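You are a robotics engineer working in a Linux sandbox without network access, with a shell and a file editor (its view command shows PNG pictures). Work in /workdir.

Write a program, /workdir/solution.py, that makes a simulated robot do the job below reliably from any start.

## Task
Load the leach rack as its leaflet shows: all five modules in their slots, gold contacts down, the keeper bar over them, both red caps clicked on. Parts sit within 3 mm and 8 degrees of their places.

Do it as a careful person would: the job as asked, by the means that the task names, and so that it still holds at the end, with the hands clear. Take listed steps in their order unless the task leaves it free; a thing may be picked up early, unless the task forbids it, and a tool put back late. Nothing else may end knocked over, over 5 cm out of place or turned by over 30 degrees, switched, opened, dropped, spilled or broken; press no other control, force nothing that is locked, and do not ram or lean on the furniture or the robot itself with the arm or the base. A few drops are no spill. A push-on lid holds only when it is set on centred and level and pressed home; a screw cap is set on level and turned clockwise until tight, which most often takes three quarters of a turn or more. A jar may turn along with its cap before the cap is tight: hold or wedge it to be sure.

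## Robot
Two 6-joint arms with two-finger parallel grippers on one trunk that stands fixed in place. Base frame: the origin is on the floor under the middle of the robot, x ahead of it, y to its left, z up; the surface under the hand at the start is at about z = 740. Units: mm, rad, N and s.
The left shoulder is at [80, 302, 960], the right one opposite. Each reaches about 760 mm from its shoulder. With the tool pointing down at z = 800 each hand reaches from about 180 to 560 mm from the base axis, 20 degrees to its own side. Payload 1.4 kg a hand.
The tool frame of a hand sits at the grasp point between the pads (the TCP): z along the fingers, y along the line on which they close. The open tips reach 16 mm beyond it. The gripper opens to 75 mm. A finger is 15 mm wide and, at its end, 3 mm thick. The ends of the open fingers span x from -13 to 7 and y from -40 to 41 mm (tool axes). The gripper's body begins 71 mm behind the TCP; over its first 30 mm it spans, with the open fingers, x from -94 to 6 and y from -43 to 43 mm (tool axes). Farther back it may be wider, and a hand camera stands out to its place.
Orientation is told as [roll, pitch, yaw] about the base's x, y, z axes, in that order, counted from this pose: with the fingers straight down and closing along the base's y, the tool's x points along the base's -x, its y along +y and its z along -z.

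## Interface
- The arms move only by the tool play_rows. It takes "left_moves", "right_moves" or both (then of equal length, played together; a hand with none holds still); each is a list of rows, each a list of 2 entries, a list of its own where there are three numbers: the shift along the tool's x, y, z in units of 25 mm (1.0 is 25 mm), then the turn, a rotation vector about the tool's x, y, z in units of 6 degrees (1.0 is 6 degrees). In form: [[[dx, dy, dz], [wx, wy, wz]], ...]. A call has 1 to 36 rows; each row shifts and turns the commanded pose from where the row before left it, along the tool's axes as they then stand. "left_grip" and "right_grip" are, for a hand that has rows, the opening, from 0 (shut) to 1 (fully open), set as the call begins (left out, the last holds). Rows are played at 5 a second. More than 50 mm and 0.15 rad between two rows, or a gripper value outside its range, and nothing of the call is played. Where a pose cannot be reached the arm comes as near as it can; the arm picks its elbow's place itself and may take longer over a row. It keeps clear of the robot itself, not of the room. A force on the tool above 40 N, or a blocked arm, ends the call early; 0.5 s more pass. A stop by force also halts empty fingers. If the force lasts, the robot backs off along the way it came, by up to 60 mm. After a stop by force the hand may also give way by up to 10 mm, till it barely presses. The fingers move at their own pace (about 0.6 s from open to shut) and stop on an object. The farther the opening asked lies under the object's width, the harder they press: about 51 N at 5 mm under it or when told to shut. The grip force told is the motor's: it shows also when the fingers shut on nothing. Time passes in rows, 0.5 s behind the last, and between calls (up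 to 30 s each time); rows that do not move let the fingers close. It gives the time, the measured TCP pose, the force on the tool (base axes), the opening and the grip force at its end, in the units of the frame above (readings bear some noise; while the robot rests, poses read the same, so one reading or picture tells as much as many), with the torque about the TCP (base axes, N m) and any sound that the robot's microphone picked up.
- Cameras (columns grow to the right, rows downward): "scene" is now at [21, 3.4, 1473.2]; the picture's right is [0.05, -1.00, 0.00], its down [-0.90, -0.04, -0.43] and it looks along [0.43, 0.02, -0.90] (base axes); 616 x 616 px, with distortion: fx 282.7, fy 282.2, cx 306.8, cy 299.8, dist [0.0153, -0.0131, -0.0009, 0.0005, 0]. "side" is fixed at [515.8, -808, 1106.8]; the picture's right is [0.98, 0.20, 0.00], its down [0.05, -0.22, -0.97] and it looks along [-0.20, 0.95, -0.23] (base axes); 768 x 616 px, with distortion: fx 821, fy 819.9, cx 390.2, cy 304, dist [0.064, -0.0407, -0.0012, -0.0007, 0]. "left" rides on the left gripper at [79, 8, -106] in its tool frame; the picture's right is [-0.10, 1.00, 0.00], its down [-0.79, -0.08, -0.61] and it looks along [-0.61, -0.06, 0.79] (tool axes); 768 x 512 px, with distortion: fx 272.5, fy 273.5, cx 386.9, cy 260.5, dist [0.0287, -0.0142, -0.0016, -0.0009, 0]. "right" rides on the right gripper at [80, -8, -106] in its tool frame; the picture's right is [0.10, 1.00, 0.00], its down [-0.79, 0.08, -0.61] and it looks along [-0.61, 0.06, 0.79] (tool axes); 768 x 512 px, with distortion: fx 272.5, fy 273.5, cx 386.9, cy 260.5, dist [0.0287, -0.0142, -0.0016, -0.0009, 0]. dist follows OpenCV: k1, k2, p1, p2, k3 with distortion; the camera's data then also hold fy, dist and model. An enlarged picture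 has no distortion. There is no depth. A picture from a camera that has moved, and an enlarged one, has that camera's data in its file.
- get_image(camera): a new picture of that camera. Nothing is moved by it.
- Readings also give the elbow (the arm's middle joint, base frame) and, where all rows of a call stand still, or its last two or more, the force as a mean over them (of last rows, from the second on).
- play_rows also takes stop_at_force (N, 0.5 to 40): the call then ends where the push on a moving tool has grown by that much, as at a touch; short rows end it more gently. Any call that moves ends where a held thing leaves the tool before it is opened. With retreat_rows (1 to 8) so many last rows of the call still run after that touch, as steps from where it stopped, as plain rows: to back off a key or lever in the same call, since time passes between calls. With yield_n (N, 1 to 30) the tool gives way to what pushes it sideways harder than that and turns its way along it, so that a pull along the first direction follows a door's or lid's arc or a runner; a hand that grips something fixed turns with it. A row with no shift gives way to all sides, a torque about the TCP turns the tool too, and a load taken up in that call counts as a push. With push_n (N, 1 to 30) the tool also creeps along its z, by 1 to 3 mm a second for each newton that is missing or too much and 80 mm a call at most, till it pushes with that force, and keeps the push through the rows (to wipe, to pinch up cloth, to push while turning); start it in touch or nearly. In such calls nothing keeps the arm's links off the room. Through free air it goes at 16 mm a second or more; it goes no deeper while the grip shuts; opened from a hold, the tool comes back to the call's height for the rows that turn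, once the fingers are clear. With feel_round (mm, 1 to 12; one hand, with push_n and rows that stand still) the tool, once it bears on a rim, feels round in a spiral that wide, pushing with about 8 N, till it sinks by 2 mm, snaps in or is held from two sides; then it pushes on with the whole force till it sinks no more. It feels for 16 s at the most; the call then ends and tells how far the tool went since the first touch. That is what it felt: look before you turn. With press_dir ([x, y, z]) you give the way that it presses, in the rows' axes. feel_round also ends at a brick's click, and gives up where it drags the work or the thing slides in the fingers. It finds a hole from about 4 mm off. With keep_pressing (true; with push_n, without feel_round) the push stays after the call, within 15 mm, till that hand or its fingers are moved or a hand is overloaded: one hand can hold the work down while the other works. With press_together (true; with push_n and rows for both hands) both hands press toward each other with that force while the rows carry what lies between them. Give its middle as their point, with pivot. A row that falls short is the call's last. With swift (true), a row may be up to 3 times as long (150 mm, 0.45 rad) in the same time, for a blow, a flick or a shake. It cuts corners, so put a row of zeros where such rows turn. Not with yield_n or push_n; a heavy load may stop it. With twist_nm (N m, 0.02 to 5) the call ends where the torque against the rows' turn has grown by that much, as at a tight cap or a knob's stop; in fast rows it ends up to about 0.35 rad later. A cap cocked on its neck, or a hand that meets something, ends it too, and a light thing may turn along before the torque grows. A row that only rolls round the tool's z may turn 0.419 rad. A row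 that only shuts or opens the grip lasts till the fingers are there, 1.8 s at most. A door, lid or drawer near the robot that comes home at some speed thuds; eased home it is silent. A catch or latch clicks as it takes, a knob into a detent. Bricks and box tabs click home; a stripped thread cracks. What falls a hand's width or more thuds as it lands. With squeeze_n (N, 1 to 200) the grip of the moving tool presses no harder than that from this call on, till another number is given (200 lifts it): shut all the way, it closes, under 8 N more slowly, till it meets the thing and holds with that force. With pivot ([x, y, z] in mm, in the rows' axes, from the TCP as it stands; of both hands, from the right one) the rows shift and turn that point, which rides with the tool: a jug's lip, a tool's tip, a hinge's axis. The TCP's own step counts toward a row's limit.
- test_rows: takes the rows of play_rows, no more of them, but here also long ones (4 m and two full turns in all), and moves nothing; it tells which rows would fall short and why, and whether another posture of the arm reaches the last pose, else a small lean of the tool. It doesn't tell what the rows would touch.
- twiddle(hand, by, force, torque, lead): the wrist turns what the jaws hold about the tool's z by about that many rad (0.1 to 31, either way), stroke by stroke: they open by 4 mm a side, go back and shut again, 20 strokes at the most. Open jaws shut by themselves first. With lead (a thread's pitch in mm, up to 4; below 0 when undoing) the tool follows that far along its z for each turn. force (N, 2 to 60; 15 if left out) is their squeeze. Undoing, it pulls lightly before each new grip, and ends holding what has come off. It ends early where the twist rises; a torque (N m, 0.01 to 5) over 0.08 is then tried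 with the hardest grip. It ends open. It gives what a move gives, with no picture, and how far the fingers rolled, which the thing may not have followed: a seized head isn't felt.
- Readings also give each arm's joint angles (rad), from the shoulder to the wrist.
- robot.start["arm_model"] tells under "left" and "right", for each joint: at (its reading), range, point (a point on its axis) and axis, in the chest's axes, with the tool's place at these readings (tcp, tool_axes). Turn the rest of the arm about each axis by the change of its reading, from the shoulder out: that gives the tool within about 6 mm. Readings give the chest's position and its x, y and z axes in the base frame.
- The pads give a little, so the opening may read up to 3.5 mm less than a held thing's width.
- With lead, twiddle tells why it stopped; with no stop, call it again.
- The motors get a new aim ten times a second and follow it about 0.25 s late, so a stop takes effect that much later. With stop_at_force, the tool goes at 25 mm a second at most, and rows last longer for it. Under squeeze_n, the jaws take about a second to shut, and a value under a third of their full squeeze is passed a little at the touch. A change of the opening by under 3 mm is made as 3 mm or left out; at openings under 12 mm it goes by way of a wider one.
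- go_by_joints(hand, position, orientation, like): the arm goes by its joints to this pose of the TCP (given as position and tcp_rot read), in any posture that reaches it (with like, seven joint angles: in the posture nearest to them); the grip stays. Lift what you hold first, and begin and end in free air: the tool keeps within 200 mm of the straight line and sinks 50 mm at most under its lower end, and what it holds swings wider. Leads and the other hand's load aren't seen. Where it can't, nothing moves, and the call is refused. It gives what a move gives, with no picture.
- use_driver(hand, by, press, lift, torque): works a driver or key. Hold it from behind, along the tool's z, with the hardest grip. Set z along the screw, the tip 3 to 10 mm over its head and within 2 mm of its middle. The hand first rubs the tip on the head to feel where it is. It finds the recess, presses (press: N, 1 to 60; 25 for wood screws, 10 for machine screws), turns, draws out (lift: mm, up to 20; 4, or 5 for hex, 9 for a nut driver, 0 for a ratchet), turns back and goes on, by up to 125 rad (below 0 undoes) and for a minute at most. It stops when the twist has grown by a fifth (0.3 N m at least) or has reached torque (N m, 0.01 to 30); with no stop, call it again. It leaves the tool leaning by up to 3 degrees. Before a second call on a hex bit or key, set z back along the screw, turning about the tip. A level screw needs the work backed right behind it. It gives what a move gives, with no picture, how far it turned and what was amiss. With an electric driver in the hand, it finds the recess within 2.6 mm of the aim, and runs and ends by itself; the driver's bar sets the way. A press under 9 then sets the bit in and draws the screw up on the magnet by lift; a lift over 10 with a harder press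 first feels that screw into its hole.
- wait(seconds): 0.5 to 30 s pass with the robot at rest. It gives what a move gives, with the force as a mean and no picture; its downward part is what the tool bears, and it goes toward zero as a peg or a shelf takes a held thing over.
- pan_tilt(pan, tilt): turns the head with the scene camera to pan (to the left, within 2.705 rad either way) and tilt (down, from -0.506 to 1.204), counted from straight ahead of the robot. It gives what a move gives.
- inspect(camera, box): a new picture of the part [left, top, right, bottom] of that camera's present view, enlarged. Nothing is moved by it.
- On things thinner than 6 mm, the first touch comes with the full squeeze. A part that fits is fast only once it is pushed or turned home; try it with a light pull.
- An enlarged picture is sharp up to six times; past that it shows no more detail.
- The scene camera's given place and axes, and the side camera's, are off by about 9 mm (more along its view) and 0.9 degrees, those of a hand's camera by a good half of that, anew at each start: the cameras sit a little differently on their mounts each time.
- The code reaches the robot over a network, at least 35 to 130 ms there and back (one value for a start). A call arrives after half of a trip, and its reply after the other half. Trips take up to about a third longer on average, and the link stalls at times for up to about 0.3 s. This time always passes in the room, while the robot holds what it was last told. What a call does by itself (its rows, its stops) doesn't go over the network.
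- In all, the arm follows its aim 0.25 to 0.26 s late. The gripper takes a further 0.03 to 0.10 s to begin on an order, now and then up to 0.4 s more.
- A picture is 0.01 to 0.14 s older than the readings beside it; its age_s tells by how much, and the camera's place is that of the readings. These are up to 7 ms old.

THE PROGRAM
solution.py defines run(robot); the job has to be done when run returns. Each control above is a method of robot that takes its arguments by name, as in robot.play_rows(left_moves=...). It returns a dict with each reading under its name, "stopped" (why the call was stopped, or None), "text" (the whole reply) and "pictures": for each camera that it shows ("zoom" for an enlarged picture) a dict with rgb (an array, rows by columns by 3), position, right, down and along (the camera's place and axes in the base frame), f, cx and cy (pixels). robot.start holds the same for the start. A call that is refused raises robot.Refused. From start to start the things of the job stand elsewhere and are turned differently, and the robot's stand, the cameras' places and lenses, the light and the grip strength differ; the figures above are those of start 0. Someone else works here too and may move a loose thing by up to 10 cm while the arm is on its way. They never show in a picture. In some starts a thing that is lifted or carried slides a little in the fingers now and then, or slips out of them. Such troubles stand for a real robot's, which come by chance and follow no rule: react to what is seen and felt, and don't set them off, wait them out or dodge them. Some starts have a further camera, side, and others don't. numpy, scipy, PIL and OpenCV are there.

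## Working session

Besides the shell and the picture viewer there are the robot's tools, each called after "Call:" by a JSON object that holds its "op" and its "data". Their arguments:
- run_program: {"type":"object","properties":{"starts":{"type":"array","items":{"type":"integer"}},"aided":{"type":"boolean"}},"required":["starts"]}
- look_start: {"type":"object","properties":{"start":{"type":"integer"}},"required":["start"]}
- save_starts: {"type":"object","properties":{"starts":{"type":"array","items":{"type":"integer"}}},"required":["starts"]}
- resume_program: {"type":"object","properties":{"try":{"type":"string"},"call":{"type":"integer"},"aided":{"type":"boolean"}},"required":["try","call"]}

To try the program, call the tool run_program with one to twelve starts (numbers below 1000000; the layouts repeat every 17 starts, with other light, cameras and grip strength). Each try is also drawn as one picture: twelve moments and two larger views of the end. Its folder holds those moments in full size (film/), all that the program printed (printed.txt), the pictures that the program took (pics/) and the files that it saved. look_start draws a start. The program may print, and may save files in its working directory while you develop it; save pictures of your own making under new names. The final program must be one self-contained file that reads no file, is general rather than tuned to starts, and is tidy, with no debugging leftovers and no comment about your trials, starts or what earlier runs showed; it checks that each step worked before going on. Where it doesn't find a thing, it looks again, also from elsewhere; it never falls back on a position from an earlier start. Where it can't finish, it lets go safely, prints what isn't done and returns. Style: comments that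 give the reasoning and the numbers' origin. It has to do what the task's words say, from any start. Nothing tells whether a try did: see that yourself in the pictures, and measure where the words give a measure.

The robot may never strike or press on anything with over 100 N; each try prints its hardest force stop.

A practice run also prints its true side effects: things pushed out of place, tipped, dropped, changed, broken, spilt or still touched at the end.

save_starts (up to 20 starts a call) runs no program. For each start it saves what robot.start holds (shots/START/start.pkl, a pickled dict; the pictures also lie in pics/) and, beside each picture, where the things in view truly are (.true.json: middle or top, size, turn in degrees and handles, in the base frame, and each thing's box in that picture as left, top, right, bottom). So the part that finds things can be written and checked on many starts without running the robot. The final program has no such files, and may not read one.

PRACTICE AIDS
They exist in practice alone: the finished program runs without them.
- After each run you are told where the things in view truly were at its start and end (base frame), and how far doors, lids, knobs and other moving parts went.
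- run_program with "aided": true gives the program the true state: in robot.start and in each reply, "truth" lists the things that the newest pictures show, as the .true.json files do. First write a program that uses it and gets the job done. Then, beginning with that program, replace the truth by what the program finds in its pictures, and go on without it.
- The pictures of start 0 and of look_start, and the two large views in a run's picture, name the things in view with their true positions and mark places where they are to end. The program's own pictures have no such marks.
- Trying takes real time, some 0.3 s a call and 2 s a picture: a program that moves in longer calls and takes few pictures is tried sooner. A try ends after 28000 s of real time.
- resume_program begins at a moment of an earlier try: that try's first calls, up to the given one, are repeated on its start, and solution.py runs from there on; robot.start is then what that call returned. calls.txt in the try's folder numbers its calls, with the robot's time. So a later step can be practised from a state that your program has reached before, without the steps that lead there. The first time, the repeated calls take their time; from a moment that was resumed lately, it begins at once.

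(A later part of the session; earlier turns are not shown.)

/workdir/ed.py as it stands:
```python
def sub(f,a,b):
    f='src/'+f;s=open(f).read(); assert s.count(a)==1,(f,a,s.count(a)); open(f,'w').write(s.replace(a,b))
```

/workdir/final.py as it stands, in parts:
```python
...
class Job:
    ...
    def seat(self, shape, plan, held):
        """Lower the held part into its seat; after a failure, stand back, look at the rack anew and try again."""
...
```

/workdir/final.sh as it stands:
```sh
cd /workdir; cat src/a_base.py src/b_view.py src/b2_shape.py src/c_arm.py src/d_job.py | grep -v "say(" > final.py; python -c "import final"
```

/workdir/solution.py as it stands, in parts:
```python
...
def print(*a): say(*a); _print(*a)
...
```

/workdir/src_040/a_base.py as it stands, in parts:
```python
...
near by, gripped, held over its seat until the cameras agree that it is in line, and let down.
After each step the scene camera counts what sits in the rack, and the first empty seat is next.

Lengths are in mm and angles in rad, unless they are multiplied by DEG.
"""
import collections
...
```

Call:
{"op": "run_program", "data": {"starts": [931,932,933,934,935,937,939,940]}}

```text
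start 931: the program ran to its end; ended at 411 s after 225 calls; force stops 0; side effects: none; picture: runs/042_start931/film.png
truly, at the start (base frame, mm): scrap module middle [390.0, 105.0, 764.0], turned 0.0 degrees; laptop scrap module middle [430.0, -160.0, 763.0], turned 0.0 degrees; scrap module middle [390.0, 150.0, 764.0], turned 0.0 degrees; laptop scrap module middle [430.0, -205.0, 763.0], turned 0.0 degrees; scrap module middle [390.0, 195.0, 764.0], turned 0.0 degrees; keeper bar middle [420.0, -262.0, 762.0], turned -90.0 degrees; post cap middle [286.0, -151.0, 756.0], turned -66.0 degrees; post cap middle [237.0, -111.0, 748.0], turned 97.0 degrees; folded scrub top middle [409.0, -474.0, 769.0], turned -89.0 degrees; folded scrub top middle [426.0, -469.0, 749.0], turned -91.0 degrees; blue scrub top middle [420.0, 435.0, 758.0], its own corners (two of the hem, then the upper outer ends) [[337.0, 631.0, 742.0], [204.0, 280.0, 741.0], [513.0, 214.0, 741.0], [481.0, 713.0, 747.0]], the middle of its top edge [535.0, 435.0, 752.0], 38% lying open; rack kit board middle [390.0, -30.0, 749.0], turned -90.0 degrees; leach rack middle [420.0, -30.0, 776.0], turned -90.0 degrees; leach rack leaflet middle [661.0, -13.0, 873.0], turned -89.0 degrees
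truly, at the end (base frame, mm): scrap module middle [464.0, -31.0, 772.0], turned 90.0 degrees; laptop scrap module middle [442.0, -30.0, 772.0], turned 90.0 degrees; scrap module middle [420.0, -30.0, 772.0], turned -90.0 degrees; laptop scrap module middle [398.0, -30.0, 772.0], turned 90.0 degrees; scrap module middle [376.0, -30.0, 772.0], turned -90.0 degrees; keeper bar middle [420.0, -31.0, 802.0], turned -90.0 degrees; post cap middle [488.0, -30.0, 804.0], turned 19.0 degrees; post cap middle [352.0, -30.0, 804.0], turned 111.0 degrees; folded scrub top middle [409.0, -474.0, 769.0], turned -89.0 degrees; folded scrub top middle [426.0, -469.0, 749.0], turned -91.0 degrees; blue scrub top middle [420.0, 435.0, 758.0], its own corners (two of the hem, then the upper outer ends) [[337.0, 631.0, 742.0], [204.0, 280.0, 741.0], [512.0, 213.0, 740.0], [481.0, 713.0, 747.0]], the middle of its top edge [535.0, 435.0, 752.0], 38% lying open
Trying again: dropped.
The rack is loaded: five modules, the keeper bar and both caps.

start 932: the program ran to its end; ended at 398 s after 231 calls; force stops 0; side effects: none; picture: runs/042_start932/film.png
truly, at the start (base frame, mm): scrap module middle [440.0, 5.0, 764.0], turned 0.0 degrees; laptop scrap module middle [480.0, -260.0, 763.0], turned 0.0 degrees; scrap module middle [440.0, 50.0, 764.0], turned 0.0 degrees; laptop scrap module middle [480.0, -305.0, 763.0], turned 0.0 degrees; scrap module middle [440.0, 95.0, 764.0], turned 0.0 degrees; keeper bar middle [470.0, -362.0, 762.0], turned -90.0 degrees; post cap middle [329.0, 43.0, 757.0], turned -137.0 degrees; post cap middle [551.0, -309.0, 756.0], turned -28.0 degrees; folded scrub top middle [459.0, -574.0, 769.0], turned -89.0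 degrees; folded scrub top middle [476.0, -569.0, 749.0], turned -91.0 degrees; rack kit board middle [440.0, -130.0, 749.0], turned -90.0 degrees; blue scrub top middle [470.0, 335.0, 758.0], its own corners (two of the hem, then the upper outer ends) [[387.0, 531.0, 742.0], [254.0, 180.0, 741.0], [563.0, 114.0, 741.0], [531.0, 613.0, 747.0]], the middle of its top edge [585.0, 335.0, 752.0], 38% lying open; leach rack middle [470.0, -130.0, 776.0], turned -90.0 degrees
truly, at the end (base frame, mm): scrap module middle [514.0, -130.0, 771.0], turned 90.0 degrees; laptop scrap module middle [448.0, -131.0, 771.0], turned 90.0 degrees; scrap module middle [470.0, -131.0, 771.0], turned 90.0 degrees; laptop scrap module middle [492.0, -130.0, 771.0], turned 90.0 degrees; scrap module middle [426.0, -130.0, 771.0], turned 90.0 degrees; keeper bar middle [471.0, -131.0, 801.0], turned -90.0 degrees; post cap middle [538.0, -130.0, 804.0], turned 158.0 degrees; post cap middle [402.0, -130.0, 804.0], turned 9.0 degrees; folded scrub top middle [459.0, -574.0, 769.0], turned -89.0 degrees; blue scrub top middle [470.0, 335.0, 758.0], its own corners (two of the hem, then the upper outer ends) [[387.0, 531.0, 742.0], [254.0, 180.0, 741.0], [562.0, 113.0, 740.0], [531.0, 613.0, 747.0]], the middle of its top edge [585.0, 335.0, 752.0], 38% lying open; folded scrub top middle [476.0, -569.0, 749.0], turned -91.0 degrees; rack kit board middle [440.0, -130.0, 749.0], turned -90.0 degrees; leach rack middle [470.0, -130.0, 776.0], turned -90.0 degrees
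Trying again: dropped.
The rack is loaded: five modules, the keeper bar and both caps.

start 933: the program ran to its end; ended at 661 s after 402 calls; force stops 0; side effects: none; picture: runs/042_start933/film.png
truly, at the start (base frame, mm): scrap module middle [440.0, 205.0, 764.0], turned 0.0 degrees; laptop scrap module middle [480.0, -60.0, 763.0], turned 0.0 degrees; scrap module middle [440.0, 250.0, 764.0], turned 0.0 degrees; laptop scrap module middle [480.0, -105.0, 763.0], turned 0.0 degrees; scrap module middle [440.0, 295.0, 764.0], turned 0.0 degrees; keeper bar middle [470.0, -162.0, 762.0], turned -90.0 degrees; post cap middle [412.0, -41.0, 756.0], turned -77.0 degrees; post cap middle [350.0, 1.0, 756.0], turned -84.0 degrees; folded scrub top middle [459.0, -374.0, 769.0], turned -89.0 degrees; folded scrub top middle [476.0, -369.0, 749.0], turned -91.0 degrees; rack kit board middle [440.0, 70.0, 749.0], turned -90.0 degrees; leach rack middle [470.0, 70.0, 776.0], turned -90.0 degrees; blue scrub top middle [470.0, 535.0, 758.0], its own corners (two of the hem, then the upper outer ends) [[387.0, 731.0, 742.0], [254.0, 380.0, 741.0], [562.0, 314.0, 741.0], [531.0, 813.0, 747.0]], the middle of its top edge [585.0, 536.0, 752.0], 38% lying open
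truly, at the end (base frame, mm): scrap module middle [514.0, 70.0, 771.0], turned -90.0 degrees; laptop scrap module middle [505.0, 23.0, 771.0], turned -91.0 degrees; scrap module middle [470.0, 71.0, 771.0], turned -90.0 degrees; laptop scrap module middle [492.0, 71.0, 771.0], turned -90.0 degrees; scrap module middle [426.0, 70.0, 771.0], turned -90.0 degrees; keeper bar middle [470.0, -162.0, 762.0], turned -90.0 degrees; post cap middle [412.0, -41.0, 756.0], turned -77.0 degrees; post cap middle [350.0, 1.0, 756.0], turned -84.0 degrees; folded scrub top middle [459.0, -374.0, 769.0], turned -89.0 degrees; blue scrub top middle [470.0, 535.0, 758.0], its own corners (two of the hem, then the upper outer ends) [[387.0, 731.0, 742.0], [254.0, 380.0, 741.0], [562.0, 314.0, 741.0], [531.0, 813.0, 747.0]], the middle of its top edge [585.0, 536.0, 752.0], 38% lying open; folded scrub top middle [476.0, -369.0, 749.0], turned -91.0 degrees; rack kit board middle [440.0, 70.0, 749.0], turned -90.0 degrees
Trying again: dropped.
Trying again: the short module is not where it was.
Trying again: the short module is not where it was.
Trying again: no short module is to be seen.
Trying again: no short module is to be seen.
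Trying again: no short module is to be seen.
Trying again: no short module is to be seen.
Trying again: a short module lies out of reach.
Not finished: no short module is to be seen. Not in place: 1 x short module, 1 x keeper bar, 2 x cap

start 934: the program ran to its end; ended at 383 s after 222 calls; force stops 0; side effects: none; picture: runs/042_start934/film.png
truly, at the start (base frame, mm): scrap module middle [390.0, 155.0, 764.0], turned 0.0 degrees; laptop scrap module middle [430.0, -110.0, 763.0], turned 0.0 degrees; scrap module middle [390.0, 200.0, 764.0], turned 0.0 degrees; laptop scrap module middle [430.0, -155.0, 763.0], turned 0.0 degrees; scrap module middle [390.0, 245.0, 764.0], turned 0.0 degrees; keeper bar middle [420.0, -212.0, 762.0], turned -90.0 degrees; post cap middle [292.0, 11.0, 756.0], turned -36.0 degrees; post cap middle [408.0, -79.0, 756.0], turned 70.0 degrees; rack kit board middle [390.0, 20.0, 749.0], turned -90.0 degrees; leach rack middle [420.0, 20.0, 776.0], turned -90.0 degrees; blue scrub top middle [420.0, 485.0, 758.0], its own corners (two of the hem, then the upper outer ends) [[337.0, 681.0, 742.0], [204.0, 330.0, 741.0], [513.0, 264.0, 741.0], [481.0, 763.0, 747.0]], the middle of its top edge [535.0, 485.0, 752.0], 38% lying open; leach rack leaflet middle [661.0, 15.0, 873.0], turned -90.0 degrees
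truly, at the end (base frame, mm): scrap module middle [464.0, 20.0, 771.0], turned -90.0 degrees; laptop scrap module middle [398.0, 20.0, 771.0], turned 90.0 degrees; scrap module middle [420.0, 19.0, 771.0], turned -90.0 degrees; laptop scrap module middle [442.0, 20.0, 771.0], turned 90.0 degrees; scrap module middle [376.0, 19.0, 771.0], turned -90.0 degrees; keeper bar middle [420.0, 19.0, 801.0], turned -90.0 degrees; post cap middle [488.0, 20.0, 804.0], turned 39.0 degrees; post cap middle [352.0, 20.0, 804.0], turned 74.0 degrees; folded scrub top middle [409.0, -424.0, 769.0], turned -89.0 degrees; blue scrub top middle [420.0, 485.0, 758.0], its own corners (two of the hem, then the upper outer ends) [[337.0, 681.0, 742.0], [204.0, 330.0, 741.0], [511.0, 263.0, 740.0], [481.0, 763.0, 747.0]], the middle of its top edge [535.0, 485.0, 752.0], 38% lying open; folded scrub top middle [426.0, -419.0, 749.0], turned -91.0 degrees; green scrub top middle [667.0, 504.0, 757.0], its own corners (two of the hem, then the upper outer ends) [[889.0, 312.0, 742.0], [825.0, 688.0, 742.0], [562.0, 777.0, 747.0], [575.0, 300.0, 744.0]], the middle of its top edge [552.0, 514.0, 742.0], 37% lying open
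Trying again: dropped.
The rack is loaded: five modules, the keeper bar and both caps.

start 935: the program ran to its end; ended at 508 s after 262 calls; force stops 0; side effects: none; picture: runs/042_start935/film.png
truly, at the start (base frame, mm): scrap module middle [390.0, 205.0, 764.0], turned 0.0 degrees; laptop scrap module middle [430.0, -60.0, 763.0], turned 0.0 degrees; scrap module middle [390.0, 250.0, 764.0], turned 0.0 degrees; laptop scrap module middle [430.0, -105.0, 763.0], turned 0.0 degrees; scrap module middle [390.0, 295.0, 764.0], turned 0.0 degrees; keeper bar middle [275.0, -80.0, 762.0], turned -7.0 degrees; post cap middle [358.0, -68.0, 756.0], turned 126.0 degrees; post cap middle [308.0, 134.0, 757.0], turned 171.0 degrees; folded scrub top middle [409.0, -374.0, 769.0], turned -89.0 degrees; folded scrub top middle [426.0, -369.0, 749.0], turned -91.0 degrees; rack kit board middle [390.0, 70.0, 749.0], turned -90.0 degrees; leach rack middle [420.0, 70.0, 776.0], turned -90.0 degrees; blue scrub top middle [420.0, 535.0, 758.0], its own corners (two of the hem, then the upper outer ends) [[337.0, 731.0, 742.0], [204.0, 380.0, 741.0], [512.0, 314.0, 741.0], [481.0, 813.0, 747.0]], the middle of its top edge [535.0, 536.0, 752.0], 38% lying open
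truly, at the end (base frame, mm): scrap module middle [465.0, 69.0, 771.0], turned -90.0 degrees; laptop scrap module middle [443.0, 68.0, 771.0], turned -90.0 degrees; scrap module middle [421.0, 69.0, 771.0], turned -90.0 degrees; laptop scrap module middle [399.0, 68.0, 771.0], turned 90.0 degrees; scrap module middle [377.0, 69.0, 771.0], turned -90.0 degrees; keeper bar middle [421.0, 69.0, 801.0], turned 90.0 degrees; post cap middle [489.0, 68.0, 804.0], turned 160.0 degrees; post cap middle [353.0, 68.0, 804.0], turned 50.0 degrees; folded scrub top middle [409.0, -374.0, 769.0], turned -89.0 degrees; blue scrub top middle [420.0, 535.0, 758.0], its own corners (two of the hem, then the upper outer ends) [[337.0, 731.0, 742.0], [204.0, 380.0, 741.0], [512.0, 314.0, 740.0], [481.0, 813.0, 747.0]], the middle of its top edge [535.0, 536.0, 752.0], 38% lying open; folded scrub top middle [426.0, -369.0, 749.0], turned -91.0 degrees; rack kit board middle [390.0, 70.0, 749.0], turned -90.0 degrees; leach rack middle [421.0, 68.0, 776.0], turned -90.0 degrees
  [193 heard: thud]
Trying again: dropped.
The rack is loaded: five modules, the keeper bar and both caps.

start 937: the program ran to its end; ended at 456 s after 252 calls; force stops 0; side effects: none; picture: runs/042_start937/film.png
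truly, at the start (base frame, mm): scrap module middle [440.0, 105.0, 764.0], turned 0.0 degrees; laptop scrap module middle [480.0, -160.0, 763.0], turned 0.0 degrees; scrap module middle [440.0, 150.0, 764.0], turned 0.0 degrees; laptop scrap module middle [480.0, -205.0, 763.0], turned 0.0 degrees; scrap module middle [440.0, 195.0, 764.0], turned 0.0 degrees; keeper bar middle [470.0, -262.0, 762.0], turned -90.0 degrees; post cap middle [355.0, 33.0, 757.0], turned 178.0 degrees; post cap middle [321.0, -119.0, 756.0], turned 122.0 degrees; rack kit board middle [440.0, -30.0, 749.0], turned -90.0 degrees; leach rack middle [470.0, -30.0, 776.0], turned -90.0 degrees; blue scrub top middle [470.0, 435.0, 758.0], its own corners (two of the hem, then the upper outer ends) [[387.0, 631.0, 742.0], [254.0, 280.0, 741.0], [563.0, 214.0, 741.0], [531.0, 713.0, 747.0]], the middle of its top edge [585.0, 435.0, 752.0], 38% lying open; leach rack leaflet middle [729.0, -45.0, 873.0], turned -86.0 degrees; folded scrub top middle [459.0, -474.0, 769.0], turned -89.0 degrees
truly, at the end (base frame, mm): scrap module middle [514.0, -30.0, 771.0], turned 90.0 degrees; laptop scrap module middle [448.0, -31.0, 771.0], turned 90.0 degrees; scrap module middle [470.0, -30.0, 771.0], turned -90.0 degrees; laptop scrap module middle [492.0, -31.0, 771.0], turned 90.0 degrees; scrap module middle [426.0, -30.0, 771.0], turned -90.0 degrees; keeper bar middle [469.0, -31.0, 801.0], turned -90.0 degrees; post cap middle [538.0, -30.0, 804.0], turned -152.0 degrees; post cap middle [402.0, -30.0, 804.0], turned 22.0 degrees; folded scrub top middle [459.0, -474.0, 769.0], turned -89.0 degrees; folded scrub top middle [476.0, -469.0, 749.0], turned -91.0 degrees; blue scrub top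 middle [470.0, 435.0, 758.0], its own corners (two of the hem, then the upper outer ends) [[387.0, 631.0, 742.0], [254.0, 280.0, 741.0], [562.0, 214.0, 740.0], [531.0, 713.0, 747.0]], the middle of its top edge [585.0, 435.0, 752.0], 38% lying open
Trying again: dropped.
The rack is loaded: five modules, the keeper bar and both caps.

start 939: the program ran to its end; ended at 692 s after 349 calls; force stops 0; side effects: none; picture: runs/042_start939/film.png
truly, at the start (base frame, mm): scrap module middle [440.0, 155.0, 764.0], turned 0.0 degrees; laptop scrap module middle [480.0, -110.0, 763.0], turned 0.0 degrees; scrap module middle [440.0, 200.0, 764.0], turned 0.0 degrees; laptop scrap module middle [480.0, -155.0, 763.0], turned 0.0 degrees; scrap module middle [440.0, 245.0, 764.0], turned 0.0 degrees; keeper bar middle [440.0, -208.0, 762.0], turned 86.0 degrees; post cap middle [402.0, -157.0, 756.0], turned 174.0 degrees; post cap middle [308.0, -21.0, 756.0], turned 44.0 degrees; folded scrub top middle [459.0, -424.0, 769.0], turned -89.0 degrees; folded scrub top middle [476.0, -419.0, 749.0], turned -91.0 degrees; rack kit board middle [440.0, 20.0, 749.0], turned -90.0 degrees; leach rack middle [470.0, 20.0, 776.0], turned -90.0 degrees; blue scrub top middle [470.0, 485.0, 758.0], its own corners (two of the hem, then the upper outer ends) [[387.0, 681.0, 742.0], [254.0, 330.0, 741.0], [562.0, 264.0, 741.0], [531.0, 763.0, 747.0]], the middle of its top edge [585.0, 486.0, 752.0], 38% lying open
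truly, at the end (base frame, mm): scrap module middle [515.0, 21.0, 772.0], turned -90.0 degrees; laptop scrap module middle [493.0, 22.0, 772.0], turned 90.0 degrees; scrap module middle [470.0, 22.0, 772.0], turned -90.0 degrees; laptop scrap module middle [449.0, 21.0, 772.0], turned -90.0 degrees; scrap module middle [427.0, 21.0, 772.0], turned -90.0 degrees; keeper bar middle [470.0, 21.0, 802.0], turned 90.0 degrees; post cap middle [403.0, 21.0, 804.0], turned 148.0 degrees; post cap middle [539.0, 21.0, 804.0], turned 148.0 degrees; folded scrub top middle [459.0, -424.0, 769.0], turned -89.0 degrees; folded scrub top middle [476.0, -419.0, 749.0], turned -91.0 degrees; blue scrub top middle [470.0, 485.0, 758.0], its own corners (two of the hem, then the upper outer ends) [[387.0, 681.0, 742.0], [254.0, 330.0, 741.0], [562.0, 264.0, 740.0], [531.0, 763.0, 747.0]], the middle of its top edge [585.0, 486.0, 752.0], 38% lying open
Trying again: dropped.
Trying again: a short module lies out of reach.
Trying again: a short module lies out of reach.
Trying again: the fingers missed the short module.
Trying again: a short module lies out of reach.
Trying again: a short module lies out of reach.
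Trying again: the fingers missed the short module.
The rack is loaded: five modules, the keeper bar and both caps.

start 940: the program ran to its end; ended at 472 s after 239 calls; force stops 0; side effects: none; picture: runs/042_start940/film.png
truly, at the start (base frame, mm): scrap module middle [490.0, 55.0, 764.0], turned 0.0 degrees; laptop scrap module middle [530.0, -210.0, 763.0], turned 0.0 degrees; scrap module middle [490.0, 100.0, 764.0], turned 0.0 degrees; laptop scrap module middle [530.0, -255.0, 763.0], turned 0.0 degrees; scrap module middle [490.0, 145.0, 764.0], turned 0.0 degrees; keeper bar middle [520.0, -312.0, 762.0], turned -90.0 degrees; post cap middle [361.0, -302.0, 756.0], turned -145.0 degrees; post cap middle [414.0, -37.0, 757.0], turned 154.0 degrees; rack kit board middle [490.0, -80.0, 749.0], turned -90.0 degrees; leach rack middle [520.0, -80.0, 776.0], turned -90.0 degrees; blue scrub top middle [520.0, 385.0, 758.0], its own corners (two of the hem, then the upper outer ends) [[437.0, 581.0, 742.0], [304.0, 230.0, 741.0], [613.0, 164.0, 741.0], [581.0, 663.0, 747.0]], the middle of its top edge [635.0, 386.0, 752.0], 38% lying open
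truly, at the end (base frame, mm): scrap module middle [564.0, -80.0, 771.0], turned 90.0 degrees; laptop scrap module middle [498.0, -81.0, 771.0], turned 90.0 degrees; scrap module middle [520.0, -80.0, 771.0], turned 90.0 degrees; laptop scrap module middle [542.0, -80.0, 771.0], turned 90.0 degrees; scrap module middle [477.0, -80.0, 771.0], turned -90.0 degrees; keeper bar middle [521.0, -80.0, 801.0], turned -90.0 degrees; post cap middle [452.0, -80.0, 804.0], turned 173.0 degrees; post cap middle [588.0, -80.0, 804.0], turned -175.0 degrees; blue scrub top middle [520.0, 385.0, 758.0], its own corners (two of the hem, then the upper outer ends) [[437.0, 581.0, 742.0], [304.0, 230.0, 741.0], [612.0, 164.0, 740.0], [581.0, 663.0, 747.0]], the middle of its top edge [635.0, 386.0, 752.0], 38% lying open; folded scrub top middle [509.0, -524.0, 769.0], turned -89.0 degrees; folded scrub top middle [526.0, -519.0, 749.0], turned -91.0 degrees
Trying again: dropped.
The rack is loaded: five modules, the keeper bar and both caps.
```

```bash
cd /workdir && python - <<'E'
from ed import sub
sub('a_base.py','''After each step the scene camera counts what sits in the rack, and the first empty seat is next.
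''','''After each step the scene camera counts what sits in the rack, and the first empty seat is next.
A part that has been moved or has slipped out is looked for anew: a fallen cap is stood up, and
a fallen module is turned upright by one hand for the other to seat.
''')
E
sh final.sh; awk 'length>120' final.py; python unused.py; wc final.py; grep -n "say\|_Rec\|dg(" final.py; diff final_035.py final.py | grep -c '^>' ; sed -n 1,62p src/c_arm.py; python -m pyflakes final.py 2>&1 | head
```

```text
{'run': 1642, '__init__': 962, '_': 1183}
 1652 10853 86063 final.py
30:    """A step that cannot be finished; the text says what is amiss."""
196

# ---------------------------------------------------------------- arms

JOINTS = [0, 1, 3, 4, 5, 6]     # the third of the seven listed joints is a dummy


class Chain:
    """Kinematics of one arm, from the start's arm_model."""

    def __init__(self, model, chest):
        self.zero = np.array(model["at"])[JOINTS]
        self.low, self.high = np.array(model["range"])[JOINTS].T
        self.low[2] = 0.2       # keeps the elbow from straightening, where the arm's aim is ill defined
        self.points = apply(chest, np.array(model["point"])[JOINTS])
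        self.axes = unit(np.array(model["axis"])[JOINTS]) @ chest[:3, :3].T
        self.tool = chest @ frame(model["tcp"], Rotation.from_matrix(np.array(model["tool_axes"]).T).as_matrix())

    def links(self, q):
        """The tool's pose, and a point on each joint's axis with that axis."""
        pose, points, axes = np.eye(4), [], []
        for point, axis, angle in zip(self.points, self.axes, q - self.zero):
            points.append(pose[:3, :3] @ point + pose[:3, 3])
            axes.append(pose[:3, :3] @ axis)
            turn = rot(axis * angle)
            pose = pose @ frame(point - turn @ point, turn)
        return pose @ self.tool, np.array(points), np.array(axes)

    def pose(self, q):
        return self.links(q)[0]

    def jacobian(self, q):
        pose, points, axes = self.links(q)
        return pose, np.vstack([np.cross(axes, pose[:3, 3] - points).T, axes.T])

    def solve(self, goal, q):
        """Joint angles for that pose by damped steps from q, and the error left in mm."""
        weight, left = np.array([1, 1, 1, 200, 200, 200.0]), np.inf
        for _ in range(40):
            pose, jacobian = self.jacobian(q)
            error = np.r_[goal[:3, 3] - pose[:3, 3], rotvec(goal[:3, :3] @ pose[:3, :3].T)] * weight
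            before, left = left, np.linalg.norm(error)
            if left < 0.005 or left > 0.99 * before:       # there, or up against a joint's limit
                break
            jacobian *= weight[:, None]
            step = np.linalg.solve(jacobian.T @ jacobian + np.eye(6) * (1 + 5 * left), jacobian.T @ error)
            q = np.clip(q + step * min(1, 0.4 / np.abs(step).max()), self.low, self.high)
        return q, left


# A joint comes to rest this far short of its aim (rad), on the side that it came from.
FRICTION_LAG = np.array([0.005, 0.018, 0.009, 0.009, 0.009, 0.007])
STIFFNESS = np.array([80, 80, 80, 10, 10, 10.0])    # N m per rad, from the joints' give under a push
ROW_MM, ROW_RAD = 40.0, 0.13    # under the limits of a row, 50 mm and 0.15 rad


class Link:
    """The robot's controls, with a count of the sounds heard and the sides whose commanded pose is uncertain."""

    def __init__(self, robot):
        self.robot = robot
        self.sounds, self.out_of_step = collections.Counter(), set()
python3.13: No module named pyflakes
```

```bash
cd /workdir && cp final.py solution.py && cp final.py final_043.py && cp -r src src_043 && python -c "print([(s,s%17) for s in range(1003,1020)])"
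```

```text
[(1003, 0), (1004, 1), (1005, 2), (1006, 3), (1007, 4), (1008, 5), (1009, 6), (1010, 7), (1011, 8), (1012, 9), (1013, 10), (1014, 11), (1015, 12), (1016, 13), (1017, 14), (1018, 15), (1019, 16)]
```

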